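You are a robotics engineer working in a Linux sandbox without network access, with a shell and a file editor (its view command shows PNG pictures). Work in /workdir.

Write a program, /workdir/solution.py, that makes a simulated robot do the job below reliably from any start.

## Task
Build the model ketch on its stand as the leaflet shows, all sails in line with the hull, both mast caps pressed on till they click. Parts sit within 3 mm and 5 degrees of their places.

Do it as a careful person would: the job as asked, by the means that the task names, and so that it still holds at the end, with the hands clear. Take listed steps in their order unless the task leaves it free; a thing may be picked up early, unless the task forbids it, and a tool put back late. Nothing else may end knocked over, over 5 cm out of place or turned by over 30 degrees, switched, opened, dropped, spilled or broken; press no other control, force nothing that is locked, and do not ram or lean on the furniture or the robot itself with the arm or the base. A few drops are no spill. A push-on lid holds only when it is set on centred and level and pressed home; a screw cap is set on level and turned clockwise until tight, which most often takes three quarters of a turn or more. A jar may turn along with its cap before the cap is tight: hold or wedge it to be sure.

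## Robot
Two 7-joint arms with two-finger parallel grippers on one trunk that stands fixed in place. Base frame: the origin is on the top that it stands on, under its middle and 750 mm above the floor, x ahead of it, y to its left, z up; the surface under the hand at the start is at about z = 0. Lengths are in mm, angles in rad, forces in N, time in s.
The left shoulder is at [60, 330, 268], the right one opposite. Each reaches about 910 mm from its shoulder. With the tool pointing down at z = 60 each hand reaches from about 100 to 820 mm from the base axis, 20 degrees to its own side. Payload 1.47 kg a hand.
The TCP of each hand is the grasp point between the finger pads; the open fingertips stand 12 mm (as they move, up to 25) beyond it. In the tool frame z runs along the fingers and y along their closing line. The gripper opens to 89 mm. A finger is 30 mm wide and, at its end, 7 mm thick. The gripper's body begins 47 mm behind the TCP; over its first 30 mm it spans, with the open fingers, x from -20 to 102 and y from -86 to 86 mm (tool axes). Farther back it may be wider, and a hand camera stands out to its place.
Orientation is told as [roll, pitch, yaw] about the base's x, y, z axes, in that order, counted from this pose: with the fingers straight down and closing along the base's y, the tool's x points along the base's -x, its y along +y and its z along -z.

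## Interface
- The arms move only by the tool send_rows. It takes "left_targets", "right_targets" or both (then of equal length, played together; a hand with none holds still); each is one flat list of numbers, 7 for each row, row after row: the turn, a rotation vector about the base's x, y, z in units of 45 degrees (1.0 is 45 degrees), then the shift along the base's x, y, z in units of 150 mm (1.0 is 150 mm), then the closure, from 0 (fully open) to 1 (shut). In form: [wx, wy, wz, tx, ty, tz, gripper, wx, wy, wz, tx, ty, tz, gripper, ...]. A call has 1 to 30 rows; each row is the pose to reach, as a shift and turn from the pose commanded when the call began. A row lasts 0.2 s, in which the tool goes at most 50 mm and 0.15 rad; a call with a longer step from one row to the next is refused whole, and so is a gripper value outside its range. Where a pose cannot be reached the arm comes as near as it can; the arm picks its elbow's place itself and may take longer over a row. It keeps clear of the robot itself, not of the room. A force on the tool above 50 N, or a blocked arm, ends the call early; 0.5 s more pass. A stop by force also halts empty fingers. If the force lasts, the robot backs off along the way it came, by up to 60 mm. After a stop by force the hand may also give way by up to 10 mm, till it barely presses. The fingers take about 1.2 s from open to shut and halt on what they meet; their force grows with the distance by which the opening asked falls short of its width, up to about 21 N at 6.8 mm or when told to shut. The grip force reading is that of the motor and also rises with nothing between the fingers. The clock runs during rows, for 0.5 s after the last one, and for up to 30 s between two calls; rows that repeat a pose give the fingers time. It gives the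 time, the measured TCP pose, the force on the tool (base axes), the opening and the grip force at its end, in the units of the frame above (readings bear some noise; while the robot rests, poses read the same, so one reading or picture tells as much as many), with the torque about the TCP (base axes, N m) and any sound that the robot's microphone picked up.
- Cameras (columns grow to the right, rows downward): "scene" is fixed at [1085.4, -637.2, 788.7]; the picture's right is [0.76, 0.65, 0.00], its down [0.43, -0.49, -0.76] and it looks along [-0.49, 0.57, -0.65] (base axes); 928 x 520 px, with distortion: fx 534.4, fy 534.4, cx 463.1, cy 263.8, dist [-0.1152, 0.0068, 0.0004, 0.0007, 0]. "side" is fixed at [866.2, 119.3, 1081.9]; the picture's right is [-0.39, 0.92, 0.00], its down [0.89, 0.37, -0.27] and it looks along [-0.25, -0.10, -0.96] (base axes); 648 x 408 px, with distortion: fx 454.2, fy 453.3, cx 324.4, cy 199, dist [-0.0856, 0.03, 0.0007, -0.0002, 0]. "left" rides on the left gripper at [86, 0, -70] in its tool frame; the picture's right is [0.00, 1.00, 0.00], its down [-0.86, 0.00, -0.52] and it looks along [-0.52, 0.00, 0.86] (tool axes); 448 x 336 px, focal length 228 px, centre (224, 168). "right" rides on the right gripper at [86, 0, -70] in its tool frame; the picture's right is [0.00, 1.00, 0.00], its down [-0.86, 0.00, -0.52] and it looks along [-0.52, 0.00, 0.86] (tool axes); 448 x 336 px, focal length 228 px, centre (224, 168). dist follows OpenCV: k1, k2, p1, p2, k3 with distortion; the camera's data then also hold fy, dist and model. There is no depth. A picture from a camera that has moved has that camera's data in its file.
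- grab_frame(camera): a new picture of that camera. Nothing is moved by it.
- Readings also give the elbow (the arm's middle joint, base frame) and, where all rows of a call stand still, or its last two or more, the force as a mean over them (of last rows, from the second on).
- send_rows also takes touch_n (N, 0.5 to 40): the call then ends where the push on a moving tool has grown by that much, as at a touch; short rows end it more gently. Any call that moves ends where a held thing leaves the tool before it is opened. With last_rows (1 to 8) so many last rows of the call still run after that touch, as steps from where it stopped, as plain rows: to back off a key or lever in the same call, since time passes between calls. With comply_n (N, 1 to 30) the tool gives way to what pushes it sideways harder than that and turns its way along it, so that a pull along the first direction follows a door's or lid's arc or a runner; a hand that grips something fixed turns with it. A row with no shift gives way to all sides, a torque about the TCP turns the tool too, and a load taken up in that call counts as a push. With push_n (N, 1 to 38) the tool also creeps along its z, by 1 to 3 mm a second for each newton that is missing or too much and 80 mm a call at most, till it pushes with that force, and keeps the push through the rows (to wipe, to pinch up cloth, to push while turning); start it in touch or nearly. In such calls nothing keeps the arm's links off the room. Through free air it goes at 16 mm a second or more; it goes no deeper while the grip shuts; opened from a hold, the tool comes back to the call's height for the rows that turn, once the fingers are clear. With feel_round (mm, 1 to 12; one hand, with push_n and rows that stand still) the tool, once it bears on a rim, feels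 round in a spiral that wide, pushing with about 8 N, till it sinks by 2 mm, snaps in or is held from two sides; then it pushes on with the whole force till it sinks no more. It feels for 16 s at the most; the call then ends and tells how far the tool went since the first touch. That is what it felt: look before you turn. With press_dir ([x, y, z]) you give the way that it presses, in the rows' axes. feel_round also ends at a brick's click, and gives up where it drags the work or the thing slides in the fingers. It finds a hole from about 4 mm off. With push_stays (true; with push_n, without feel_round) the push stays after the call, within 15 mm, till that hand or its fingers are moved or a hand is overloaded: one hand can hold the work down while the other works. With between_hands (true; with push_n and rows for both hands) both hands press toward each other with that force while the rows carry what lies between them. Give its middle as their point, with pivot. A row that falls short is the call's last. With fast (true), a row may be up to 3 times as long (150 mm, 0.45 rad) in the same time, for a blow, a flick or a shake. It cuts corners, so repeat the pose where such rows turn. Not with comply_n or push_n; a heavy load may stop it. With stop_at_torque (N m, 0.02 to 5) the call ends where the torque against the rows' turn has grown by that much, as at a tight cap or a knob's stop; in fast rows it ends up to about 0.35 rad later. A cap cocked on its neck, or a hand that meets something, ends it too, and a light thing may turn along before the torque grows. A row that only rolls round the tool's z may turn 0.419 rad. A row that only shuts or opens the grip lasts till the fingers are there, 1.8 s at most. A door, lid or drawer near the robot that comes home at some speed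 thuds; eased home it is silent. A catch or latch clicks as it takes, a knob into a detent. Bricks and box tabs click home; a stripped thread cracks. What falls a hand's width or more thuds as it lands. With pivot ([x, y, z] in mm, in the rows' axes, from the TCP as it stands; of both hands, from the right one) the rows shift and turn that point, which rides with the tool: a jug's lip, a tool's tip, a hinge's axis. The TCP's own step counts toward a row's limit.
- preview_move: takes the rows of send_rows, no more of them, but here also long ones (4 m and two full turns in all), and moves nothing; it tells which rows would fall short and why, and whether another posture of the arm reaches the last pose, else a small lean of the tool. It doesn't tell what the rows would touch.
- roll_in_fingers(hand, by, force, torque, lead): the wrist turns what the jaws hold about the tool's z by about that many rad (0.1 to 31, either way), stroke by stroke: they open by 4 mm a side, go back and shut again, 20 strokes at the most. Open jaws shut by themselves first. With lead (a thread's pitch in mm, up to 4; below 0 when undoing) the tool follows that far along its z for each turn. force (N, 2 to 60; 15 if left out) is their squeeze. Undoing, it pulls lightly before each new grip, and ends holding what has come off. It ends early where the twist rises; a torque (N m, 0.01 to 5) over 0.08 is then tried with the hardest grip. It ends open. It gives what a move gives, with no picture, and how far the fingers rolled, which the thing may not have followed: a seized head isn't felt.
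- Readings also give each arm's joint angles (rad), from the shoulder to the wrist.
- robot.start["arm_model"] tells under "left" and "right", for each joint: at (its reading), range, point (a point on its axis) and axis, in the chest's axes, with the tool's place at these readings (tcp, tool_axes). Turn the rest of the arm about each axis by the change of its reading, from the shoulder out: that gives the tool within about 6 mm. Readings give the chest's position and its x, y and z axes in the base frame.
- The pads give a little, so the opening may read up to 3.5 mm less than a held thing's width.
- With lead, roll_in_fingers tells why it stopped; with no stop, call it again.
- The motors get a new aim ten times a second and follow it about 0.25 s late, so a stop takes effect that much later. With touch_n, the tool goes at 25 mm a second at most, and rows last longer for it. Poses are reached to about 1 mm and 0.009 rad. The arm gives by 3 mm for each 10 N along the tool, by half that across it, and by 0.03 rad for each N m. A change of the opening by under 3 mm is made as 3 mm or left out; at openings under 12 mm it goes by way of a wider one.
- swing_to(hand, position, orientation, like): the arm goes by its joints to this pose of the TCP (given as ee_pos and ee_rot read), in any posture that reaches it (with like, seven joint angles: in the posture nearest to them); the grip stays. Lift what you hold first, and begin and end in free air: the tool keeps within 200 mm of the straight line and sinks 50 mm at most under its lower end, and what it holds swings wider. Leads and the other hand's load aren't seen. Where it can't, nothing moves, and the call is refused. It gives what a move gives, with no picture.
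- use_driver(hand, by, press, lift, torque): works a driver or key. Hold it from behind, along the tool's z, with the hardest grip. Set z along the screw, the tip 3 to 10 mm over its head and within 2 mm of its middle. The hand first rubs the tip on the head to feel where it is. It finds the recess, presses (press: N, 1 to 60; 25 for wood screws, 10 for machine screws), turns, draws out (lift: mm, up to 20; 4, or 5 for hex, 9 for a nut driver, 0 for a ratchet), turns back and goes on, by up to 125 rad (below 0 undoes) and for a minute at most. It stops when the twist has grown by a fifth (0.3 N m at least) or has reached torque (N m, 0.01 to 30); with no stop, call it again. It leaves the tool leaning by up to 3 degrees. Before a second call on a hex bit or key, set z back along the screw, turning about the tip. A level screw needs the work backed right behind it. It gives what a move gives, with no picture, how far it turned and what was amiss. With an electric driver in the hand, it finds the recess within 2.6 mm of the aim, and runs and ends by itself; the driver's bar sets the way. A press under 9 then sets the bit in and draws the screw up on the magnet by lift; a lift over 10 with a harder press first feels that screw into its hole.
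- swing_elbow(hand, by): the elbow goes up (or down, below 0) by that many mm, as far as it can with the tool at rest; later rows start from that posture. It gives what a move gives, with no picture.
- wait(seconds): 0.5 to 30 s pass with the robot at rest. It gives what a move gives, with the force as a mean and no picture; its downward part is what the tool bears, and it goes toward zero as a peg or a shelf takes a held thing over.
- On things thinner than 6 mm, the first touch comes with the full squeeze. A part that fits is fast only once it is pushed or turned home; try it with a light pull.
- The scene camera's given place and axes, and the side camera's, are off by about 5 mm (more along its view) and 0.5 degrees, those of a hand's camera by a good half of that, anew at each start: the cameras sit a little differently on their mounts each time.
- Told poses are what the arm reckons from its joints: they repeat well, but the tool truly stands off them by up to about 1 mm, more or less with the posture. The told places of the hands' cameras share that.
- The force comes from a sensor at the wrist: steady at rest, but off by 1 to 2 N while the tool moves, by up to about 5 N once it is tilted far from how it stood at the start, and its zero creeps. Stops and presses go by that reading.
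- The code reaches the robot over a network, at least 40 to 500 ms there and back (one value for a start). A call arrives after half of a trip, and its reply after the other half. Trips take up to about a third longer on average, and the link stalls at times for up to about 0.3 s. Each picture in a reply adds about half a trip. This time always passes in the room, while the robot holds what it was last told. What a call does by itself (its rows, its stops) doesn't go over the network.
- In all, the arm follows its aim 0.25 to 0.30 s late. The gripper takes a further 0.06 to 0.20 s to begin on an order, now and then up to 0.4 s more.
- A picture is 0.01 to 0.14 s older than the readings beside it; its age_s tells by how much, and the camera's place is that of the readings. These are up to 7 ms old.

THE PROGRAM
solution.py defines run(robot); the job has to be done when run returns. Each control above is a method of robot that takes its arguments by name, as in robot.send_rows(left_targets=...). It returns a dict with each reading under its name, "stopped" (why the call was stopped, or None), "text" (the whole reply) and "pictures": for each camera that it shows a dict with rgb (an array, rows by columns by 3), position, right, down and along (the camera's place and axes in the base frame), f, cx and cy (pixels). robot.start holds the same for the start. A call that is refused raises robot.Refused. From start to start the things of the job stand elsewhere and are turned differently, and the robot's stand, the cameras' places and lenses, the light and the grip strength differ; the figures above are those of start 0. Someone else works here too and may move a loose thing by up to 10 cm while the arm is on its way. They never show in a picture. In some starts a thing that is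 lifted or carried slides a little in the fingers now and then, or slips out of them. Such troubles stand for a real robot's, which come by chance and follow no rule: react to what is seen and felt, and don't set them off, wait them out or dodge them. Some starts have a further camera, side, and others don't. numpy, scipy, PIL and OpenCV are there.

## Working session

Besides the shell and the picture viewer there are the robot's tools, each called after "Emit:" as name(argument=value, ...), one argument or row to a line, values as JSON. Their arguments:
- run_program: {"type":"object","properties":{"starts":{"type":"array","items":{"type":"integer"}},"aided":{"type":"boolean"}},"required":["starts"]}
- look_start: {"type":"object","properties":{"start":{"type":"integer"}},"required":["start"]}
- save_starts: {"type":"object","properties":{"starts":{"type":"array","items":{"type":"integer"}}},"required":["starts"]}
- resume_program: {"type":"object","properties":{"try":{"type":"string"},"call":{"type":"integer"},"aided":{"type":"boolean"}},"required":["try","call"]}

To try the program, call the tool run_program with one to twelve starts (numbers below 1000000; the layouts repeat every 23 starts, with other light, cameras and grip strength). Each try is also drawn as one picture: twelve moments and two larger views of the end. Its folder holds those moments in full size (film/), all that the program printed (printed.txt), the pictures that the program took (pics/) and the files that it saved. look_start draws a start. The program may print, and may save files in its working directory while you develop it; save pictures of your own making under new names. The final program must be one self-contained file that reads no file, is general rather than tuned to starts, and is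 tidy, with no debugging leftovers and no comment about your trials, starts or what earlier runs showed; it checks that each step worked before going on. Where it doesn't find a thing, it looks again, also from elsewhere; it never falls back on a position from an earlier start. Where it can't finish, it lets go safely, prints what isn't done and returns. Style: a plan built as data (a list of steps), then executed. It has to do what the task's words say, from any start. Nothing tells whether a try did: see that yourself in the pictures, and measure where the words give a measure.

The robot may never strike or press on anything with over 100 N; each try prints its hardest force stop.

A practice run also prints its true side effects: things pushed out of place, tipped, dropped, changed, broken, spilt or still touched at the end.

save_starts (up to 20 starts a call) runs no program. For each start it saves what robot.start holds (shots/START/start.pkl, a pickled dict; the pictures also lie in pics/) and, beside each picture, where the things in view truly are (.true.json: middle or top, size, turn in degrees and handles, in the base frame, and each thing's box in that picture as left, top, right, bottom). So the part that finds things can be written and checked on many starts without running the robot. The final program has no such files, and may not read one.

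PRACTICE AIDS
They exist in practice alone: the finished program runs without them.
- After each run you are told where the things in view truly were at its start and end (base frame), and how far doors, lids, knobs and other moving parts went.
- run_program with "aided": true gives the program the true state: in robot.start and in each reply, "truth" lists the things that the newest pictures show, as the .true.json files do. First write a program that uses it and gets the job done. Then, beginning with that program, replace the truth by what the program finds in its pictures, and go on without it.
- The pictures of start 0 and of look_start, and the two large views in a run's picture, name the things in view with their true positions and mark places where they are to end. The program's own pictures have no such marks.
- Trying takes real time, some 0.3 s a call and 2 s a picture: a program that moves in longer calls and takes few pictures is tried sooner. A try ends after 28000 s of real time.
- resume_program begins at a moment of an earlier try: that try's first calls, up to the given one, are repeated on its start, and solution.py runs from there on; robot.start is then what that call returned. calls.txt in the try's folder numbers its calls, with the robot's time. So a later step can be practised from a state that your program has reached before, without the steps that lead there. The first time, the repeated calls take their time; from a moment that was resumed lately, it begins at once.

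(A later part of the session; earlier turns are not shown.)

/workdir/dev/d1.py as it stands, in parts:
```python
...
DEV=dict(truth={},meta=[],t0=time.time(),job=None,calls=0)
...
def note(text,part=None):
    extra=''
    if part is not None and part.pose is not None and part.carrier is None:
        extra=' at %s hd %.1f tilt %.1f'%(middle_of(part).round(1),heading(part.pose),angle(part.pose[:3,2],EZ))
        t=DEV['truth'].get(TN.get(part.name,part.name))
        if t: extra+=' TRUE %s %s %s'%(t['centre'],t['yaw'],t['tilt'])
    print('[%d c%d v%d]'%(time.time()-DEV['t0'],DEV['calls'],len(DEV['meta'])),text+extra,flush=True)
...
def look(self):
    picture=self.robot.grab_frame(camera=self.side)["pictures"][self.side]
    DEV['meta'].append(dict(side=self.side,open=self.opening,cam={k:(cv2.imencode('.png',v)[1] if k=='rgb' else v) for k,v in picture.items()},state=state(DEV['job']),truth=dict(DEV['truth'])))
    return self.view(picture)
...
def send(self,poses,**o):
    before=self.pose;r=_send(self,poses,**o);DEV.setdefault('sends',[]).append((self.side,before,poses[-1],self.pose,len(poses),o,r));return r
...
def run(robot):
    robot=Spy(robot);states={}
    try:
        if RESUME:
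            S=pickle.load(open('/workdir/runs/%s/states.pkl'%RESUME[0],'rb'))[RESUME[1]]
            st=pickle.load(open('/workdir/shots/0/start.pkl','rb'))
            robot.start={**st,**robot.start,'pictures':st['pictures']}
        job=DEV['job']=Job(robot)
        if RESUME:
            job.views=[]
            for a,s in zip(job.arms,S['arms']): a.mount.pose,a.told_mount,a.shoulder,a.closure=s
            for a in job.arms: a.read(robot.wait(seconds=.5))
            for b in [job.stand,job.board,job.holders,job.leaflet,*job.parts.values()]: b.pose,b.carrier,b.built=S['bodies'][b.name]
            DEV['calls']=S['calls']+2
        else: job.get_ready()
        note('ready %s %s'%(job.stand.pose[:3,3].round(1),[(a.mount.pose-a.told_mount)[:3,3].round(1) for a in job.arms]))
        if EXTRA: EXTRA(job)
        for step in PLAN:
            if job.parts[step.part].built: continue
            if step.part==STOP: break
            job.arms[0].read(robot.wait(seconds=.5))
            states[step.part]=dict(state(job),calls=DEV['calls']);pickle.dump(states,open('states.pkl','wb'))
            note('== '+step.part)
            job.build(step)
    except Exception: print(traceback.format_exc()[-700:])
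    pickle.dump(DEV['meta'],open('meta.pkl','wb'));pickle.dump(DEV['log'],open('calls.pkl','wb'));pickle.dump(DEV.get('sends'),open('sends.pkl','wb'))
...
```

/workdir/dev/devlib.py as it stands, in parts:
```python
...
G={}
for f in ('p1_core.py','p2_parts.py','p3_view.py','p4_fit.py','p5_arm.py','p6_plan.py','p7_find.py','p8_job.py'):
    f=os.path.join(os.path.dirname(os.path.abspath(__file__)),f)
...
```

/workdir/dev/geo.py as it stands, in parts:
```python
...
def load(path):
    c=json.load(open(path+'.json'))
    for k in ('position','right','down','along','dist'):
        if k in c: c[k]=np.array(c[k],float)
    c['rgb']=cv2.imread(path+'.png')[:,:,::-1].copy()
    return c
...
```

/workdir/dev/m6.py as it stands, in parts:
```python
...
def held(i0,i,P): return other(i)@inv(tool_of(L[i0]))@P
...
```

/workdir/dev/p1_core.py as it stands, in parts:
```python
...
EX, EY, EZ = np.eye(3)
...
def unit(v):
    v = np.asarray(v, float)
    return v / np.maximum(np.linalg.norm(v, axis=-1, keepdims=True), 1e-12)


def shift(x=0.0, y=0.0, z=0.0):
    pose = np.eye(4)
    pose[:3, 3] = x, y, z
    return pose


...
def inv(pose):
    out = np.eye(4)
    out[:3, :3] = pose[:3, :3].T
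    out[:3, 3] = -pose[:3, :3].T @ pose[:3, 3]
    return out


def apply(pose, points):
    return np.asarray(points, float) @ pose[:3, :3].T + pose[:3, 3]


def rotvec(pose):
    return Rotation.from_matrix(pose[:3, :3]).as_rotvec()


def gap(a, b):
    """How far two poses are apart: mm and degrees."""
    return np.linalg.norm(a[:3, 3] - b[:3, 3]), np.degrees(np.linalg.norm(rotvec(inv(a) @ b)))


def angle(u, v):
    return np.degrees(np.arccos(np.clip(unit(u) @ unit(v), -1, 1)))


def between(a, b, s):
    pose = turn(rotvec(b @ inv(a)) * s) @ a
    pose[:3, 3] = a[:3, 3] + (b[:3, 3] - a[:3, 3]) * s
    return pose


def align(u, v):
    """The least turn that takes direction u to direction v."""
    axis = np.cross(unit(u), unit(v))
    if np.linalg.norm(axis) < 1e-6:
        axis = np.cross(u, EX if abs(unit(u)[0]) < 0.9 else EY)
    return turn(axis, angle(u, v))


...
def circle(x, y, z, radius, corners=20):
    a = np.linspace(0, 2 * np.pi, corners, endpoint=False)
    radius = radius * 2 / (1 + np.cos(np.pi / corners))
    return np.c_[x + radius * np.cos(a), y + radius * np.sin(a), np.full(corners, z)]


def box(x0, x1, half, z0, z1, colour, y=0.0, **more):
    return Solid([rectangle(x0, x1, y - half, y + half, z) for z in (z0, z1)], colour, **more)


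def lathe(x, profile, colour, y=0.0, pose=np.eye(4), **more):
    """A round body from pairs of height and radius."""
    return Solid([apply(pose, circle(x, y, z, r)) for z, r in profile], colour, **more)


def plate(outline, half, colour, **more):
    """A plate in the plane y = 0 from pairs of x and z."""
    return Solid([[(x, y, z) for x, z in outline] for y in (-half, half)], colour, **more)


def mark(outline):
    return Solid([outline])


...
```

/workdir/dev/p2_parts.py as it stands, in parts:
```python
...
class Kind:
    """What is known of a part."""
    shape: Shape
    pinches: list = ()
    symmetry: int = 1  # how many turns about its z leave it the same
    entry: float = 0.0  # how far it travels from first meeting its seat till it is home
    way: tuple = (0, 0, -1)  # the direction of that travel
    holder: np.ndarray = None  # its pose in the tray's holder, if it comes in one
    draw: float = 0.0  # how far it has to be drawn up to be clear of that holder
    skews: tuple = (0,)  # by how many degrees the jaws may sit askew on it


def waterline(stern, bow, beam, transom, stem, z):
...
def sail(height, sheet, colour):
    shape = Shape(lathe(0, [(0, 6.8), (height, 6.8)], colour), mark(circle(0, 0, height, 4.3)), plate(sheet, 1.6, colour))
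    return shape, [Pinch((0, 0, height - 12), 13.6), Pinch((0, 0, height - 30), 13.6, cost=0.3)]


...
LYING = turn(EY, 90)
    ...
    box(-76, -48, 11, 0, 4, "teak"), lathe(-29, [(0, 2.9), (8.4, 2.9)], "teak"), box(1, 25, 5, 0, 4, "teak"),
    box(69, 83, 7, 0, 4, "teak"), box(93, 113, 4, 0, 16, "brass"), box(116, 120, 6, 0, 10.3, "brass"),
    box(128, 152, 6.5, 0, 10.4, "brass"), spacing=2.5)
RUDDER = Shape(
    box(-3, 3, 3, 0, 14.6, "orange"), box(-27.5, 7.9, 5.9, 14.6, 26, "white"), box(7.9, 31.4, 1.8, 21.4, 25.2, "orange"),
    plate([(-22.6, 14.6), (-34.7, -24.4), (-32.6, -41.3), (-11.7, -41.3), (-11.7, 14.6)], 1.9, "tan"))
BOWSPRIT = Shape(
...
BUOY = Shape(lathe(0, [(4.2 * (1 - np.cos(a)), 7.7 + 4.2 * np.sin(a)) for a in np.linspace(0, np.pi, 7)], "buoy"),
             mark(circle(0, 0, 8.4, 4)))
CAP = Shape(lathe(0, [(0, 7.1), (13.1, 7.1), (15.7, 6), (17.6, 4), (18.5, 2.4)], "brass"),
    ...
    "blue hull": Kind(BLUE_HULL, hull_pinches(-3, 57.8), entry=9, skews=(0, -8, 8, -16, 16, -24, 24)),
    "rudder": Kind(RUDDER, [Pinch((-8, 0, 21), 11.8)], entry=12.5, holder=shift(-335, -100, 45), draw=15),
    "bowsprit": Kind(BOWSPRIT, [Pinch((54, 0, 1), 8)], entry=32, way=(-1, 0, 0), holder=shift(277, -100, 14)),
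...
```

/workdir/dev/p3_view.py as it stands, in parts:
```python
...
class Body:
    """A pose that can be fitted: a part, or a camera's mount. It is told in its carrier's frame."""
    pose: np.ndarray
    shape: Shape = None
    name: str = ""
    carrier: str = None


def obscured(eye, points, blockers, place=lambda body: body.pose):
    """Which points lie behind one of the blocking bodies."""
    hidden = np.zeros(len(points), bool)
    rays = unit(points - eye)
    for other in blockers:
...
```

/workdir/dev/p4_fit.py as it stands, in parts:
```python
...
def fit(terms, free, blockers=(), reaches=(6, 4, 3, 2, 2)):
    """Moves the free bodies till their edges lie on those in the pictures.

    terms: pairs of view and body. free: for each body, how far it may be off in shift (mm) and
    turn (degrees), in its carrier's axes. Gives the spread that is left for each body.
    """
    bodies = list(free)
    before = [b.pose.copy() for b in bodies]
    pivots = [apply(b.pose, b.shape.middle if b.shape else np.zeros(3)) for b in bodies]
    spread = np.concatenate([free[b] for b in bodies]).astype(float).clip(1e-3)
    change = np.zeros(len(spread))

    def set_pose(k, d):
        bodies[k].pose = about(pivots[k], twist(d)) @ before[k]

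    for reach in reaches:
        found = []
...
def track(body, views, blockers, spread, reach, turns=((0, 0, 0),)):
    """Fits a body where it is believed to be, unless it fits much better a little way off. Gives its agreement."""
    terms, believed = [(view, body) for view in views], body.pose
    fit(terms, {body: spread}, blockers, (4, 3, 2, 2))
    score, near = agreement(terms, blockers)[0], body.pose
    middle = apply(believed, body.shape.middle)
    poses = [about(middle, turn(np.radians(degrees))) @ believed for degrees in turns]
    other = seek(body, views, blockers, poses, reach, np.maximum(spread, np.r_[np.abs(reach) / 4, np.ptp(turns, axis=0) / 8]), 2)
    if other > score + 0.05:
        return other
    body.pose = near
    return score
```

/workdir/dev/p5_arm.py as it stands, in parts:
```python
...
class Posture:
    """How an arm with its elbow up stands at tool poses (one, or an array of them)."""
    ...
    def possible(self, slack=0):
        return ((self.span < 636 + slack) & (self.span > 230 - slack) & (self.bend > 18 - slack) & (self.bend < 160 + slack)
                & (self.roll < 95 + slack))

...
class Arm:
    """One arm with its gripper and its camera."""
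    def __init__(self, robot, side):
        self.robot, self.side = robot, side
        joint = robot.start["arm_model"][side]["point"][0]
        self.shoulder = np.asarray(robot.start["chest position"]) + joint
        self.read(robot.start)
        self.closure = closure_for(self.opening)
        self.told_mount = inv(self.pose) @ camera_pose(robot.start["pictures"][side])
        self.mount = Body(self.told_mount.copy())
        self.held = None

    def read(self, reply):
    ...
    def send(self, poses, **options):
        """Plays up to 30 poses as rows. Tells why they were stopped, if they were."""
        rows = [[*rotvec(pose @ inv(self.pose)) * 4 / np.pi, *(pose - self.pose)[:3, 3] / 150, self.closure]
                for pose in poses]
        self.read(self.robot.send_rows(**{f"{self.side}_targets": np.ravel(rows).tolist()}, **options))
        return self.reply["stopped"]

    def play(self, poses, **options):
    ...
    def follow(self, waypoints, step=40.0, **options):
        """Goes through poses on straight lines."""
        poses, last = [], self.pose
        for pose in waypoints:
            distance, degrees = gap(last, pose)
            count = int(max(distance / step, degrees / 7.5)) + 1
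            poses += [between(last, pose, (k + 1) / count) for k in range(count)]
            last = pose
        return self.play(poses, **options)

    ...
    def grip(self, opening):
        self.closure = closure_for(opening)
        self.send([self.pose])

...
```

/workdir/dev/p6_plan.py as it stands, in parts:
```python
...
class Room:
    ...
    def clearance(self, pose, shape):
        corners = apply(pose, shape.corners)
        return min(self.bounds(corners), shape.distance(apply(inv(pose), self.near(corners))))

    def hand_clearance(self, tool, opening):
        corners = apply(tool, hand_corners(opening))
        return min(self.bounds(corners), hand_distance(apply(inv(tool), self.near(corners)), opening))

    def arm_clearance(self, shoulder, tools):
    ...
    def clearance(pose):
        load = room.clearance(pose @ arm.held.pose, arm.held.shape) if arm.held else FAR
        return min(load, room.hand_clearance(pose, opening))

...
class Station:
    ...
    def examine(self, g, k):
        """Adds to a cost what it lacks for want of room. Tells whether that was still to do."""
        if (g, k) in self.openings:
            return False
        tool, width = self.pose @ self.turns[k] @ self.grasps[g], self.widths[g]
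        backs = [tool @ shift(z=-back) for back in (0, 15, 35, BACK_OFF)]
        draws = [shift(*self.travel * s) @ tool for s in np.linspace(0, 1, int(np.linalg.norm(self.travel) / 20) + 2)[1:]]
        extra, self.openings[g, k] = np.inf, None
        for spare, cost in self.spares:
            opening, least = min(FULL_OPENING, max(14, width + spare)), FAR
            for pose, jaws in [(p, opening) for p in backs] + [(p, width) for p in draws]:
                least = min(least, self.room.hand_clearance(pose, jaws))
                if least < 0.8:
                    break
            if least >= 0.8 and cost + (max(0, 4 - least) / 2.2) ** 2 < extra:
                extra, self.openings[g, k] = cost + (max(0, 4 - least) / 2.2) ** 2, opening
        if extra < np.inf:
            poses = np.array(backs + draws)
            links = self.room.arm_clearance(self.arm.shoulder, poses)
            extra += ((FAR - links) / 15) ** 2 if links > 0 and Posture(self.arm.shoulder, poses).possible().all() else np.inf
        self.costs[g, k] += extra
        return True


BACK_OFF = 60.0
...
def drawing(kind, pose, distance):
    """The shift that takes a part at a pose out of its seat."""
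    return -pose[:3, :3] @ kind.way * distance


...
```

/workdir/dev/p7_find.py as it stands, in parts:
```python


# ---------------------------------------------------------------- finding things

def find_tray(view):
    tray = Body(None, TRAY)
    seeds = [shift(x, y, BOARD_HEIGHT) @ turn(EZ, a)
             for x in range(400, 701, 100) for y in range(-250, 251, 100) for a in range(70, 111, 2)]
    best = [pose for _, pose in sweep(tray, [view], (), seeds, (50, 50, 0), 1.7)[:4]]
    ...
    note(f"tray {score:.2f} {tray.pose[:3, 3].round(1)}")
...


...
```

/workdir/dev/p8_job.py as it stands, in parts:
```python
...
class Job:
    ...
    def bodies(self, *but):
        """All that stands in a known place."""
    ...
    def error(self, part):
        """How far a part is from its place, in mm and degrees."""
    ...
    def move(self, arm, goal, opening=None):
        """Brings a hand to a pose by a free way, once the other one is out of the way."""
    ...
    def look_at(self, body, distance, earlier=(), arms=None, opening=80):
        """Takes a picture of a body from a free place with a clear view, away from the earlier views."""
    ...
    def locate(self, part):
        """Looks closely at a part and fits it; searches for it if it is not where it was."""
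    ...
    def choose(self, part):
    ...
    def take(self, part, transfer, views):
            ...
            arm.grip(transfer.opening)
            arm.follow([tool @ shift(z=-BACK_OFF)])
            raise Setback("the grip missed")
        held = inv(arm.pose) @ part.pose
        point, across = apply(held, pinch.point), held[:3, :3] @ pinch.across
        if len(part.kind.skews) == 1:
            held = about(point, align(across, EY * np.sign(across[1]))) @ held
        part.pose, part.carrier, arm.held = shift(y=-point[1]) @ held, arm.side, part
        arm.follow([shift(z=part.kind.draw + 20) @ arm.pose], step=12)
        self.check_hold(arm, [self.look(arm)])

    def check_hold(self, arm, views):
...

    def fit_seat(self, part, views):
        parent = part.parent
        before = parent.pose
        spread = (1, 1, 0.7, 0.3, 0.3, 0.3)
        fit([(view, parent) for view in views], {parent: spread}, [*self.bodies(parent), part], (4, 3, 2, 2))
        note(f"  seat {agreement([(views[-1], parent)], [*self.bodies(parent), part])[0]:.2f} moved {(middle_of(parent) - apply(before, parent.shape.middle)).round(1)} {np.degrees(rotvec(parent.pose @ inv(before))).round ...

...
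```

```bash
cd /workdir/dev; cat > m17.py <<'E'
from devlib import *
L=pickle.load(open('../runs/017_start20/log.pkl','rb'))
p0=L[0][3];cum=np.zeros(3);last=p0
for d,rep,o,P,F,q,t in L:
    cum+=d;print(np.array(d),rep,o,'moved',(P-last)[:3,3],'cum err',(P-p0)[:3,3]-cum,'rot',np.degrees(rotvec(P@inv(p0))),'F',F);last=P
E
python m17.py
```

```text
[0 0 0] 1 {} moved [0. 0. 0.] cum err [0. 0. 0.] rot [0. 0. 0.] F [ 0.3 -0.2  0. ]
[0.3 0.  0. ] 1 {} moved [0.1 0.  0.1] cum err [-0.2  0.   0.1] rot [0. 0. 0.] F [ 0.4 -0.2 -0.1]
[0.3 0.  0. ] 1 {} moved [ 0.   0.  -0.1] cum err [-0.5  0.   0. ] rot [0. 0. 0.] F [ 0.2 -0.3 -0.1]
[0.3 0.  0. ] 1 {} moved [0.  0.  0.1] cum err [-0.8  0.   0.1] rot [0. 0. 0.] F [ 0.3 -0.2  0. ]
[-0.3 -0.  -0. ] 1 {} moved [0. 0. 0.] cum err [-0.5  0.   0.1] rot [0. 0. 0.] F [ 0.5 -0.2  0.1]
[-0.3 -0.  -0. ] 1 {} moved [0. 0. 0.] cum err [-0.2  0.   0.1] rot [0. 0. 0.] F [ 0.3 -0.2  0. ]
[-0.3 -0.  -0. ] 1 {} moved [0. 0. 0.] cum err [0.1 0.  0.1] rot [0. 0. 0.] F [ 0.3 -0.2  0. ]
[0.  0.3 0. ] 1 {} moved [0. 0. 0.] cum err [ 0.1 -0.3  0.1] rot [0. 0. 0.] F [ 0.3 -0.2  0. ]
[0.  0.3 0. ] 1 {} moved [0. 0. 0.] cum err [ 0.1 -0.6  0.1] rot [0. 0. 0.] F [ 0.4 -0.3  0. ]
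[0.  0.3 0. ] 1 {} moved [-0.2  1.4  0.1] cum err [-0.1  0.5  0.2] rot [0. 0. 0.] F [ 0.3 -0.1  0.2]
[-0.  -0.3 -0. ] 1 {} moved [ 0.  -0.1  0. ] cum err [-0.1  0.7  0.2] rot [0. 0. 0.] F [ 0.3 -0.2  0.1]
[-0.  -0.3 -0. ] 1 {} moved [ 0.1 -1.7 -0.1] cum err [ 0.  -0.7  0.1] rot [ 0.06 -0.1  -0.  ] F [ 0.3 -0.2  0.1]
[-0.  -0.3 -0. ] 1 {} moved [0.  0.2 0. ] cum err [ 0.  -0.2  0.1] rot [0. 0. 0.] F [ 0.3 -0.1  0. ]
[0.  0.  0.3] 1 {} moved [0. 0. 0.] cum err [ 0.  -0.2 -0.2] rot [0. 0. 0.] F [ 0.2 -0.2  0.1]
[0.  0.  0.3] 1 {} moved [-0.3  0.1  1. ] cum err [-0.3 -0.1  0.5] rot [ 0.06 -0.1  -0.  ] F [ 0.3 -0.2  0.1]
[0.  0.  0.3] 1 {} moved [ 0.   0.  -0.1] cum err [-0.3 -0.1  0.1] rot [0. 0. 0.] F [ 0.2 -0.3  0. ]
[-0.  -0.  -0.3] 1 {} moved [0. 0. 0.] cum err [-0.3 -0.1  0.4] rot [0. 0. 0.] F [ 0.3 -0.2 -0.1]
[-0.  -0.  -0.3] 1 {} moved [0. 0. 0.] cum err [-0.3 -0.1  0.7] rot [0. 0. 0.] F [ 0.2 -0.3  0. ]
[-0.  -0.  -0.3] 1 {} moved [ 0.1 -0.1 -1. ] cum err [-0.2 -0.2  0. ] rot [0. 0. 0.] F [ 0.2 -0.2 -0.1]
[1. 0. 0.] 1 {} moved [ 1.5  0.  -0.2] cum err [ 0.3 -0.2 -0.2] rot [0. 0. 0.] F [ 0.1 -0.3 -0.1]
[1. 0. 0.] 1 {} moved [0.1 0.  0.1] cum err [-0.6 -0.2 -0.1] rot [0. 0. 0.] F [ 0.  -0.2 -0.2]
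[1. 0. 0.] 1 {} moved [1.1 0.1 0.2] cum err [-0.5 -0.1  0.1] rot [0. 0. 0.] F [ 0.2 -0.2 -0.2]
[-1. -0. -0.] 1 {} moved [-1.3  0.  -0.1] cum err [-0.8 -0.1  0. ] rot [ 0.06 -0.1  -0.  ] F [ 0.2 -0.3  0.1]
[-1. -0. -0.] 1 {} moved [0. 0. 0.] cum err [ 0.2 -0.1  0. ] rot [0. 0. 0.] F [ 0.2 -0.3 -0.1]
[-1. -0. -0.] 1 {} moved [-1.3  0.   0. ] cum err [-0.1 -0.1  0. ] rot [ 0.06 -0.1  -0.  ] F [ 0.2 -0.1  0. ]
[0. 1. 0.] 1 {} moved [-0.1  1.3 -0.2] cum err [-0.2  0.2 -0.2] rot [0. 0. 0.] F [ 0.2 -0.3  0. ]
[0. 1. 0.] 1 {} moved [ 0.1 -0.1  0.1] cum err [-0.1 -0.9 -0.1] rot [0. 0. 0.] F [ 0.2 -0.3  0.1]
[0. 1. 0.] 1 {} moved [-0.4  1.5  0. ] cum err [-0.5 -0.4 -0.1] rot [0. 0. 0.] F [ 0.2 -0.2  0. ]
[-0. -1. -0.] 1 {} moved [ 0.1 -0.1  0. ] cum err [-0.4  0.5 -0.1] rot [0. 0. 0.] F [ 0.2 -0.2 -0.1]
[-0. -1. -0.] 1 {} moved [ 0.  -1.5 -0.1] cum err [-0.4  0.  -0.2] rot [ 0.06 -0.1  -0.  ] F [ 0.1 -0.2  0. ]
[-0. -1. -0.] 1 {} moved [ 0.2 -1.4  0.1] cum err [-0.2 -0.4 -0.1] rot [ 0.06 -0.1  -0.  ] F [ 0.3 -0.3  0.1]
[0. 0. 1.] 1 {} moved [-0.1 -0.1  0.8] cum err [-0.3 -0.5 -0.3] rot [ 0.06 -0.1  -0.  ] F [ 0.3 -0.1  0. ]
[0. 0. 1.] 1 {} moved [0.1 0.1 1.2] cum err [-0.2 -0.4 -0.1] rot [ 0.06 -0.1  -0.  ] F [ 0.3 -0.2  0. ]
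[0. 0. 1.] 1 {} moved [0.3 0.2 1. ] cum err [ 0.1 -0.2 -0.1] rot [ 0.06 -0.1  -0.  ] F [ 0.1 -0.1 -0.1]
[-0. -0. -1.] 1 {} moved [-0.1 -0.1 -0.1] cum err [ 0.  -0.3  0.8] rot [0. 0. 0.] F [ 0.1 -0.1 -0.1]
[-0. -0. -1.] 1 {} moved [-0.2  0.1 -1.2] cum err [-0.2 -0.2  0.6] rot [0. 0. 0.] F [0.1 0.  0. ]
[-0. -0. -1.] 1 {} moved [ 0.  -0.4 -1.1] cum err [-0.2 -0.6  0.5] rot [0. 0. 0.] F [0.3 0.  0.1]
[3. 0. 0.] 1 {} moved [ 3.1  0.4 -0.3] cum err [-0.1 -0.2  0.2] rot [0. 0. 0.] F [ 0.1 -0.2  0.1]
[3. 0. 0.] 1 {} moved [3.1 0.4 0.6] cum err [0.  0.2 0.8] rot [ 0.06 -0.1  -0.  ] F [ 0.1 -0.1  0.1]
[3. 0. 0.] 1 {} moved [ 2.8  0.  -0.7] cum err [-0.2  0.2  0.1] rot [0. 0. 0.] F [ 0.1 -0.1 -0.1]
[-3. -0. -0.] 1 {} moved [-3.  -0.2  0.4] cum err [-0.2  0.   0.5] rot [ 0.06 -0.1  -0.  ] F [ 0.1 -0.2 -0.1]
[-3. -0. -0.] 1 {} moved [-2.8  0.  -0.7] cum err [ 0.   0.  -0.2] rot [0. 0. 0.] F [ 0.1 -0.4 -0.1]
[-3. -0. -0.] 1 {} moved [-3.  -0.1  0.5] cum err [ 0.  -0.1  0.3] rot [ 0.06 -0.1  -0.  ] F [ 0.3 -0.2 -0.1]
[0. 3. 0.] 1 {} moved [-0.1  2.8 -0.3] cum err [-0.1 -0.3  0. ] rot [0. 0. 0.] F [ 0.2 -0.1  0. ]
[0. 3. 0.] 1 {} moved [-0.2  2.8  0. ] cum err [-0.3 -0.5  0. ] rot [0. 0. 0.] F [ 0.  -0.2 -0.2]
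[0. 3. 0.] 1 {} moved [-0.1  3.3  0. ] cum err [-0.4 -0.2  0. ] rot [-0.   -0.    0.06] F [-0.1 -0.2 -0.1]
[-0. -3. -0.] 1 {} moved [ 0.3 -3.5 -0.1] cum err [-0.1 -0.7 -0.1] rot [ 0.06 -0.1  -0.  ] F [ 0.  -0.4 -0.1]
[-0. -3. -0.] 1 {} moved [ 0.1 -2.6  0. ] cum err [ 0.  -0.3 -0.1] rot [ 0.06 -0.1  -0.  ] F [ 0.1 -0.3 -0.1]
[-0. -3. -0.] 1 {} moved [ 0.1 -3.   0.2] cum err [ 0.1 -0.3  0.1] rot [ 0.06 -0.1  -0.  ] F [ 0.1  0.  -0.1]
[0. 0. 3.] 1 {} moved [-0.3  0.1  2.8] cum err [-0.2 -0.2 -0.1] rot [ 0.06 -0.1  -0.  ] F [ 0.  -0.3 -0.2]
[0. 0. 3.] 1 {} moved [0.  0.  3.2] cum err [-0.2 -0.2  0.1] rot [ 0.06 -0.1  -0.  ] F [0.  0.1 0.1]
[0. 0. 3.] 1 {} moved [ 0.1 -0.1  3.1] cum err [-0.1 -0.3  0.2] rot [ 0.06 -0.1  -0.  ] F [ 0.2 -0.3 -0.1]
[-0. -0. -3.] 1 {} moved [ 0.3  0.  -2.6] cum err [ 0.2 -0.3  0.6] rot [0. 0. 0.] F [ 0.3 -0.4  0. ]
[-0. -0. -3.] 1 {} moved [-0.2  0.  -3.2] cum err [ 0.  -0.3  0.4] rot [0. 0. 0.] F [ 0.1 -0.2 -0.1]
[-0. -0. -3.] 1 {} moved [-0.1  0.1 -3.3] cum err [-0.1 -0.2  0.1] rot [0. 0. 0.] F [ 0.  -0.3  0. ]
[0 0 0] 1 {} moved [0.  0.  0.2] cum err [-0.1 -0.2  0.3] rot [ 0.06 -0.1  -0.  ] F [ 0.1 -0.1 -0.1]
[0 0 0] 1 {} moved [0. 0. 0.] cum err [-0.1 -0.2  0.3] rot [0. 0. 0.] F [ 0.1 -0.2 -0.1]
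[0 0 0] 1 {} moved [0. 0. 0.] cum err [-0.1 -0.2  0.3] rot [0. 0. 0.] F [ 0.1 -0.3  0.1]
[0 0 0] 1 {} moved [0. 0. 0.] cum err [-0.1 -0.2  0.3] rot [0. 0. 0.] F [ 0.1 -0.2 -0.1]
[ 0  0 -2] 1 {} moved [-0.2 -0.1 -2. ] cum err [-0.3 -0.3  0.3] rot [0. 0. 0.] F [ 0.  -0.1  0.1]
[ 0  0 -2] 1 {} moved [ 0.3 -0.3 -2.2] cum err [ 0.  -0.6  0.1] rot [0. 0. 0.] F [ 0.2 -0.1  0. ]
[ 0  0 -2] 1 {} moved [-0.3  0.3 -2.2] cum err [-0.3 -0.3 -0.1] rot [0. 0. 0.] F [ 0.1 -0.2  0.1]
[ 0  0 -2] 1 {} moved [ 0.2 -0.2 -2. ] cum err [-0.1 -0.5 -0.1] rot [0. 0. 0.] F [ 0.1 -0.1  0.1]
[ 0  0 -2] 1 {} moved [ 0.1  0.1 -2. ] cum err [ 0.  -0.4 -0.1] rot [0. 0. 0.] F [ 0.  -0.2  0.2]
[ 0  0 -2] 1 {} moved [-0.1 -0.1 -1.1] cum err [-0.1 -0.5  0.8] rot [0. 0. 0.] F [ 0.1 -0.1  0.1]
[ 0  0 -2] 1 {} moved [ 0.1  0.1 -2.4] cum err [ 0.  -0.4  0.4] rot [0. 0. 0.] F [ 0.  -0.2  0.1]
[ 0  0 -2] 1 {} moved [-0.1 -0.1 -1.9] cum err [-0.1 -0.5  0.5] rot [0. 0. 0.] F [ 0.2 -0.2 -0.1]
[0 0 2] 3 {} moved [-0.1  0.   2. ] cum err [-0.2 -0.5  0.5] rot [ 0.06 -0.1  -0.  ] F [ 0.  -0.2  0. ]
[0 0 2] 3 {} moved [0. 0. 2.] cum err [-0.2 -0.5  0.5] rot [ 0.06 -0.1  -0.  ] F [ 0.  -0.3 -0.1]
[0 0 2] 3 {} moved [0.5 0.5 2. ] cum err [0.3 0.  0.5] rot [0. 0. 0.] F [ 0.1 -0.2 -0.2]
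[0 0 2] 3 {} moved [0.  0.1 1.7] cum err [0.3 0.1 0.2] rot [0. 0. 0.] F [ 0.1 -0.2 -0.1]
[0 0 2] 3 {} moved [-0.2  0.   2.1] cum err [0.1 0.1 0.3] rot [ 0.06 -0.1  -0.  ] F [ 0.  -0.3 -0.2]
[0 0 2] 3 {} moved [ 0.  -0.1  2. ] cum err [0.1 0.  0.3] rot [ 0.06 -0.1  -0.  ] F [ 0.1 -0.3 -0.2]
[0 0 2] 3 {} moved [0.1 0.  2. ] cum err [0.2 0.  0.3] rot [0. 0. 0.] F [ 0.  -0.3 -0.2]
[0 0 2] 3 {} moved [ 0.1 -0.1  2.1] cum err [ 0.3 -0.1  0.4] rot [0. 0. 0.] F [ 0.  -0.1 -0.4]
[  0   0 -10] 1 {'touch_n': 2} moved [ -0.5   0.1 -10.4] cum err [-0.2  0.   0. ] rot [0. 0. 0.] F [ 0.2 -0.2  0. ]
[  0   0 -10] 1 {'touch_n': 2} moved [  0.   -0.7 -10. ] cum err [-0.2 -0.7  0. ] rot [0. 0. 0.] F [ 0.1 -0.1  0. ]
[  0   0 -10] 1 {'touch_n': 2} moved [ -0.4  -0.2 -10. ] cum err [-0.6 -0.9  0. ] rot [0. 0. 0.] F [ 0.2 -0.3  0. ]
[  0   0 -10] 1 {'touch_n': 2} moved [ 0.1  0.5 -9.6] cum err [-0.5 -0.4  0.4] rot [0. 0. 0.] F [ 0.2 -0.1  0.2]
[ 0  0 10] 1 {'touch_n': 1} moved [-0.1  0.1  9.9] cum err [-0.6 -0.3  0.3] rot [ 0.06 -0.1  -0.  ] F [ 0.2 -0.1  0. ]
[ 0  0 10] 1 {'touch_n': 1} moved [ 0.5  0.4 10.2] cum err [-0.1  0.1  0.5] rot [ 0.09 -0.15  0.11] F [ 0.1 -0.2 -0.1]
[ 0  0 10] 1 {'touch_n': 1} moved [ 0.1 -0.1  2.1] cum err [ 0.   0.  -7.4] rot [ 0.09 -0.15 -0.  ] F [ 0.1 -0.2 -0.2]
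[ 0  0 10] 1 {'touch_n': 1} moved [-0.2  0.  10. ] cum err [-0.2  0.  -7.4] rot [ 0.09 -0.15  0.11] F [ 0.  -0.2 -0.1]
```

```bash
cd /workdir/dev
python - <<'E'
import re
s=open('p2_parts.py').read()
s=s.replace('''    box(-3, 3, 3, 0, 14.6, "orange"), box(-27.5, 7.9, 5.9, 14.6, 26, "white"), box(7.9, 31.4, 1.8, 21.4, 25.2, "orange"),
    plate([(-22.6, 14.6), (-34.7, -24.4), (-32.6, -41.3), (-11.7, -41.3), (-11.7, 14.6)], 1.9, "tan"))''','''    box(-3, 3, 3, 0, 14.6, "orange"), box(-25.4, 7.7, 5.8, 14.6, 26, "white"),
    lathe(0, [(7.7, 2.1), (30.6, 2.1)], "orange", pose=shift(z=23.1) @ LYING),
    plate([(-23, 14.6), (-34.7, -24.2), (-32.8, -41), (-11.7, -41), (-11.7, 14.6)], 2, "tan"))''')
s=s.replace('mark(circle(0, 0, 8.4, 4)))','mark(circle(0, 0, 5, 3.7)))')
s=s.replace('mark(circle(0, 0, height, 4.3))','mark(circle(0, 0, height, 4.1))')
s=s.replace('box(93, 113, 4, 0, 16, "brass")','box(93.4, 112.6, 4.1, 0, 15.4, "brass")')
open('p2_parts.py','w').write(s)

s=open('p5_arm.py').read()
s=s.replace('''        self.read(robot.start)
        self.closure''','''        self.read(robot.start)
        self.aim = self.pose  # the pose last commanded, from which rows count
        self.closure''')
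s=s.replace('''        rows = [[*rotvec(pose @ inv(self.pose)) * 4 / np.pi, *(pose - self.pose)[:3, 3] / 150, self.closure]
                for pose in poses]
        self.read(self.robot.send_rows(**{f"{self.side}_targets": np.ravel(rows).tolist()}, **options))
        return self.reply["stopped"]
''','''        rows = [[*rotvec(pose @ inv(self.aim)) * 4 / np.pi, *(pose - self.aim)[:3, 3] / 150, self.closure] for pose in poses]
        self.read(self.robot.send_rows(**{f"{self.side}_targets": np.ravel(rows).tolist()}, **options))
        astray = self.reply["stopped"] or max(gap(poses[-1], self.pose)) > 2.5
        self.aim = self.pose if astray else between(poses[-1], self.pose, 0.2)
        return self.reply["stopped"]
''')
s=s.replace("poses, last = [], self.pose\n","poses, last = [], self.aim\n")
s=s.replace("self.send([self.pose])","self.send([self.aim])")
open('p5_arm.py','w').write(s)

s=open('p6_plan.py').read()
s=s.replace("for pose, jaws in [(p, opening) for p in backs] + [(p, width) for p in draws]:","for pose, jaws in [(tool, width), *[(p, opening) for p in backs], *[(p, width) for p in draws]]:")
open('p6_plan.py','w').write(s)

s=open('p3_view.py').read()
s=s.replace('''    carrier: str = None
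''','''    carrier: str = None
    pivot: tuple = None  # the point that it turns about in a fit, if not its middle

    @property
    def centre(self):
        return apply(self.pose, self.pivot or (self.shape.middle if self.shape else (0, 0, 0)))
''')
open('p3_view.py','w').write(s)
s=open('p4_fit.py').read()
s=s.replace("pivots = [apply(b.pose, b.shape.middle if b.shape else np.zeros(3)) for b in bodies]","pivots = [b.centre for b in bodies]")
s=s.replace('''    terms, believed = [(view, body) for view in views], body.pose
''','''    terms, believed, middle = [(view, body) for view in views], body.pose, body.centre
''').replace('''    middle = apply(believed, body.shape.middle)
''','')
open('p4_fit.py','w').write(s)

s=open('p8_job.py').read()
i=s.index("    def fit_seat(self, part, views):")
s=s[:i]+'''    def riders(self, body):
        built = [part for part in self.parts.values() if part.built and part.parent is body]
        return built + [rider for part in built for rider in self.riders(part)]

    def fit_seat(self, part, views):
        """Fits what a part goes onto; all that is built on that goes along."""
        parent, before = part.parent, part.parent.pose
        blockers = [*self.bodies(parent), part]
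        if parent.pivot:
            turns = [(a, b, 0) for a in (-2, -1, 0, 1, 2) for b in (-2, -1, 0, 1, 2)]
            score = track(parent, views, blockers, (0.7, 0.7, 0.7, 1, 1, 0), (0, 0, 0), turns)
        else:
            score = track(parent, views, blockers, (1, 1, 0.7, 0.5, 0.3, 0.3), (6, 6, 0), [(0, 0, a) for a in (-1, 0, 1)])
        note(f"  seat {score:.2f} moved {(apply(parent.pose, part.seat[:3, 3]) - apply(before, part.seat[:3, 3])).round(1)} {np.degrees(rotvec(parent.pose @ inv(before))).round(1)}")
        if score < 0.2:
            parent.pose = before
        for rider in self.riders(parent):
            rider.pose = parent.pose @ inv(before) @ rider.pose

    def beside(self, arm, pose):
        """A free pose to one side of a given one, from which the camera sees past what the hand holds."""
        room = self.room(arm)
        wide = 20 + arm.held.shape.size[1] * 0.7
        for rise, aside in itertools.product((10, 30, 60), (wide, -wide)):
            other = shift(z=rise) @ pose @ shift(y=aside)
            if (min(room.hand_clearance(other, arm.opening), room.clearance(other @ arm.held.pose, arm.held.shape)) > 8
                    and Posture(arm.shoulder, other).possible() and room.arm_clearance(arm.shoulder, other[None]) > 5):
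                return other
        return None

    def feed(self, arm, tool, way, firm):
        """Feeds what the hand holds along a way, giving way to the sides. Tells how far it stays short, and the push."""
        def short():
            return (tool - arm.aim)[:3, 3] @ way

        arm.send([arm.aim] * 2)
        free, aside, start = arm.force, np.zeros(3), short()
        for _ in range(40):
            left = short()
            step = 2.2 if start - left < 10 or left < 5 else min(12, left - 3)
            arm.follow([shift(*aside - way * (left - step)) @ tool], **({"touch_n": 3} if step > 3 else {}))
            push = arm.force - free
            against = -push @ way
            across = push + against * way
            aside += unit(across) * np.clip(0.5 * np.linalg.norm(across) - 0.15, 0, 0.7)
            left = (tool - arm.pose)[:3, 3] @ way
            if np.linalg.norm(push) > 0.6 or left < 0:
                note(f"    left {left:.1f} push {push.round(1)} aside {aside.round(1)} {arm.reply['stopped'] and 'stop'}")
            if against > firm or left < -2.5:
                break
        return left, across

    def put(self, arm, like):
        part, kind = arm.held, arm.held.kind

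        def tool(back):
            goal = self.goal(part) @ like
            return shift(*drawing(kind, goal, back)) @ goal @ inv(part.pose)

        views = []
        for back in (kind.entry + 12, kind.entry + 12, kind.entry + 4):
            pose = tool(back) if views else self.beside(arm, tool(back))
            self.move(arm, tool(back + 30) if pose is None else pose)
            views.append(self.look(arm))
            self.check_hold(arm, views[-1:])
            self.fit_seat(part, views)
        for offset in [(0, 0), (1.6, 0), (-1.6, 0), (0, 1.6), (0, -1.6)]:
            way = -drawing(kind, self.goal(part), 1)
            aside = shift(*align(EZ, way)[:3, :2] @ offset)
            arm.follow([aside @ tool(kind.entry + 4)])
            left, push = self.feed(arm, aside @ tool(0), way, kind.firm)
            note(f"  fed: left {left:.1f} of {kind.entry}")
            if left < kind.entry - 3:
                break
        arm.follow([shift(*-way * 0.3) @ arm.aim])
        views = [self.look(arm)]
        self.check_hold(arm, views)
        self.fit_seat(part, views)
        note(f"  rel {(inv(self.goal(part)) @ arm.pose @ part.pose)[:3, 3].round(1)}")
        arm.grip(max(14, arm.opening + 9))
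        part.pose, part.carrier, arm.held = arm.pose @ part.pose, None, None
        arm.follow([arm.aim @ shift(z=-BACK_OFF)], step=15)
        return self.look(arm)

    def verify(self, part, view):
        views = [view, self.look_at(part, 135 + 0.8 * part.shape.radius, [view])]
        self.fit_seat(part, views)
        score = track(part, views, self.bodies(part), (1.5, 1.5, 1.5, 2, 2, 2), (4, 4, 4))
        d = inv(self.goal(part)) @ part.pose
        note(f"  placed {score:.2f} error {np.round(self.error(part), 1)} rel {d[:3, 3].round(1)}", part)

    def build(self, step):
        part = self.parts[step.part]
        views = self.locate(part)
        transfer = self.choose(part)
        tool = part.pose @ transfer.first @ transfer.grasp
        note(f"  plan {transfer.arm.side} cost {transfer.cost:.1f} tilt {angle(tool[:3, 2], -EZ):.0f} grasp {transfer.grasp[:3, 3].round(1)} z {transfer.grasp[:3, 2].round(2)} x {transfer.grasp[:3, 0].round(2)} open {transfer.opening}")
        self.take(part, transfer, views)
        self.verify(part, self.put(transfer.arm, transfer.last))
        part.built = True
        if "mast" in step.kind:
            part.pivot = (0, 0, 12)
'''
s=s.replace("arm.follow([shift(z=part.kind.draw + 20) @ arm.pose], step=12)","arm.follow([shift(z=part.kind.draw + 20) @ arm.aim], step=12)")
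open('p8_job.py','w').write(s)
s=open('p2_parts.py').read()
s=s.replace('''    skews: tuple = (0,)  # by how many degrees the jaws may sit askew on it
''','''    skews: tuple = (0,)  # by how many degrees the jaws may sit askew on it
    firm: float = 2.5  # the push (N) at which it counts as stopped
''').replace('holder=shift(-335, -100, 45), draw=15)','holder=shift(-335, -100, 45), draw=15, firm=0.9)')
open('p2_parts.py','w').write(s)
s=open('d1.py').read()
s=s.replace("            for a in job.arms: a.read(robot.wait(seconds=.5))\n","            for a in job.arms: a.read(robot.wait(seconds=.5));a.aim=a.pose\n")
s=s.replace("            DEV['calls']=S['calls']+2\n","            DEV['calls']=S['calls']+2\n            for b in job.parts.values():\n                if b.built and 'mast' in b.name: b.pivot=(0,0,12)\n")
open('d1.py','w').write(s)
E
printf "RESUME=None;STOP='main cap'\n" > x.py; ./b.sh
```

```text
(no output)
```

Emit:
run_program(
  starts=[20],
  aided=true,
)

```text
start 20: the program ran to its end; ended at 591 s after 492 calls; force stops 0; side effects: none; picture: runs/018_start20/film.png
truly, at the start (base frame, mm): red lower hull middle [675.0, -280.0, 28.0], turned 90.0 degrees; blue upper hull middle [706.0, 261.0, 34.0], turned 97.0 degrees; rudder middle [600.0, -402.0, 49.0], turned 90.0 degrees; bowsprit middle [600.0, 259.0, 25.0], turned -88.0 degrees; deck cabin middle [584.0, -279.0, 25.0], turned -152.0 degrees; lifebuoy middle [689.0, -22.0, 15.0], turned -144.0 degrees; water cask middle [552.0, -219.0, 21.0], turned -170.0 degrees; dinghy middle [710.0, -74.0, 19.0], turned 11.0 degrees; fore hatch middle [555.0, 132.0, 18.0], turned -103.0 degrees; long mast middle [525.0, 345.0, 109.0], turned 90.0 degrees; short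 mast middle [525.0, -445.0, 71.0], turned 90.0 degrees; large sail middle [410.0, -346.0, 75.0], turned 90.0 degrees; topsail middle [410.0, 306.0, 42.0], turned 90.0 degrees; small sail middle [495.0, -349.0, 63.0], turned 90.0 degrees; foresail middle [490.0, 238.0, 84.0], turned 90.0 degrees; mast cap middle [734.0, 19.0, 8.0], turned 56.0 degrees
truly, at the end (base frame, mm): red lower hull middle [500.0, -59.0, 58.0], turned 90.0 degrees; blue upper hull middle [606.0, -60.0, 32.0], turned 95.0 degrees; rudder middle [499.0, -216.0, 44.0], turned 90.0 degrees; bowsprit middle [566.0, 65.0, 15.0], turned -175.0 degrees; deck cabin middle [501.0, -144.0, 86.0], turned 118.0 degrees; lifebuoy middle [689.0, -22.0, 15.0], turned -144.0 degrees; water cask middle [500.0, -115.0, 72.0], turned 174.0 degrees; dinghy middle [502.0, -55.0, 73.0], turned -117.0 degrees; fore hatch middle [503.0, 57.0, 72.0], turned 178.0 degrees; long mast middle [525.0, 345.0, 109.0], turned 90.0 degrees; short mast middle [525.0, -445.0, 71.0], turned 90.0 degrees; large sail middle [410.0, -346.0, 75.0], turned 90.0 degrees; topsail middle [410.0, 306.0, 41.0], turned 90.0 degrees; small sail middle [495.0, -349.0, 62.0], turned 90.0 degrees; foresail middle [490.0, 239.0, 84.0], turned 90.0 degrees; mast cap middle [734.0, 19.0, 8.0], turned 56.0 degrees
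[285 c430 v89]   rel [-0.5 -0.1 -3.9]
[290 c437 v91]   seat 0.07 moved [-0.8  0.4 -0.5] [-0.3  0.  -0.2]
[290 c437 v91]   placed 0.32 error [8.3 1. ] rel [-2.4 -2.2 -7.6] at [502.1 -58.2  97.5] hd 88.4 tilt 0.2 TRUE [502.0, -55.0, 73.0] -117.0 0
[290 c438 v91] == cabin
[296 c448 v93]   located cabin 0.58 at [ 584.  -279.7   25.5] hd -151.6 tilt 0.6 TRUE [584.0, -279.0, 25.0] -152.0 0
[297 c448 v93]   plan right cost 1.4 tilt 1 grasp [ 0.   0.  28.6] z [ 0.  0. -1.] x [-1.  0.  0.] open 48.8
[298 c451 v94]   hover 0.57 at [ 583.3 -279.9   25.5] hd -151.6 tilt 0.5 TRUE [584.0, -279.0, 25.0] -152.0 0
[300 c454 v95]   around at [ 583.  -280.5   24.5] hd -151.8 tilt 0.5 TRUE [584.0, -279.0, 25.0] -152.0 0
[301 c455 v95]   gripped 30.7 force [0.2 0.  0.9]
[302 c457 v96]   held 0.63 opening 30.7 moved [1.1 0.  0.1] [ 0.1 -1.9  0. ] force [ 0.2 -0.2  0.3]
[310 c463 v97]   held 0.64 opening 30.7 moved [ 0.3 -0.  -0.2] [0.1 0.2 0. ] force [ 0.2 -0.4  0.6]
[310 c463 v97]   seat 0.12 moved [-0.3 -0.3  0.3] [-0.5  0.   0. ]
[311 c465 v98]   held 0.66 opening 30.7 moved [ 0.1 -0.  -0.1] [0.  0.1 0.1] force [ 0.2 -0.3  0.7]
[311 c465 v98]   seat 0.12 moved [-0.1 -0.5 -0. ] [-0.3  0.  -0.1]
[313 c467 v99]   held 0.66 opening 30.7 moved [ 0.1  0.  -0.1] [-0.  0.  0.] force [ 0.4 -0.2  0.4]
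[313 c467 v99]   seat 0.11 moved [-0.2 -0.3  0.4] [-0.4  0.1 -0.1]
[317 c473 v99]     left -0.2 push [ 0.2 -0.3  0.1] aside [ 0. -0.  0.] None
[317 c474 v99]     left -2.5 push [ 0.2 -0.4  0. ] aside [ 0.  -0.1  0. ] None
[318 c475 v99]     left -4.6 push [ 0.1 -0.1 -0.1] aside [ 0.  -0.1  0. ] None
[318 c475 v99]   fed: left -4.6 of 5
[319 c477 v100]   held 0.67 opening 30.7 moved [ 0.  0. -0.] [ 0.  -0.1  0. ] force [0.3 0.  0.3]
[319 c477 v100]   seat 0.08 moved [ 0.   0.  -0.2] [ 0.  -0.  -0.1]
[319 c477 v100]   rel [-0.4 -0.3 -4.3]
[324 c484 v102]   seat 0.15 moved [ 3.3  1.  -0.5] [0.1 0.1 0.8]
[324 c484 v102]   placed 0.11 error [5.6 2.5] rel [-1.7 -4.2 -3.7] at [ 503.  -132.5  107.2] hd 87.4 tilt 1.3 TRUE [501.0, -144.0, 86.0] 118.0 30
[325 c485 v102] == lifebuoy
[330 c492 v104]   located lifebuoy 0.53 at [689.  -23.1  15.4] hd -143.9 tilt 0.1 TRUE [689.0, -22.0, 15.0] -144.0 0
Traceback (most recent call last):
  File "solution.py", line 1487, in run
    job.build(step)
    ~~~~~~~~~^^^^^^
  File "solution.py", line 1381, in build
    transfer = self.choose(part)
  File "solution.py", line 1242, in choose
    raise Setback("no grasp serves")
<run_path>.Setback: no grasp serves
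```

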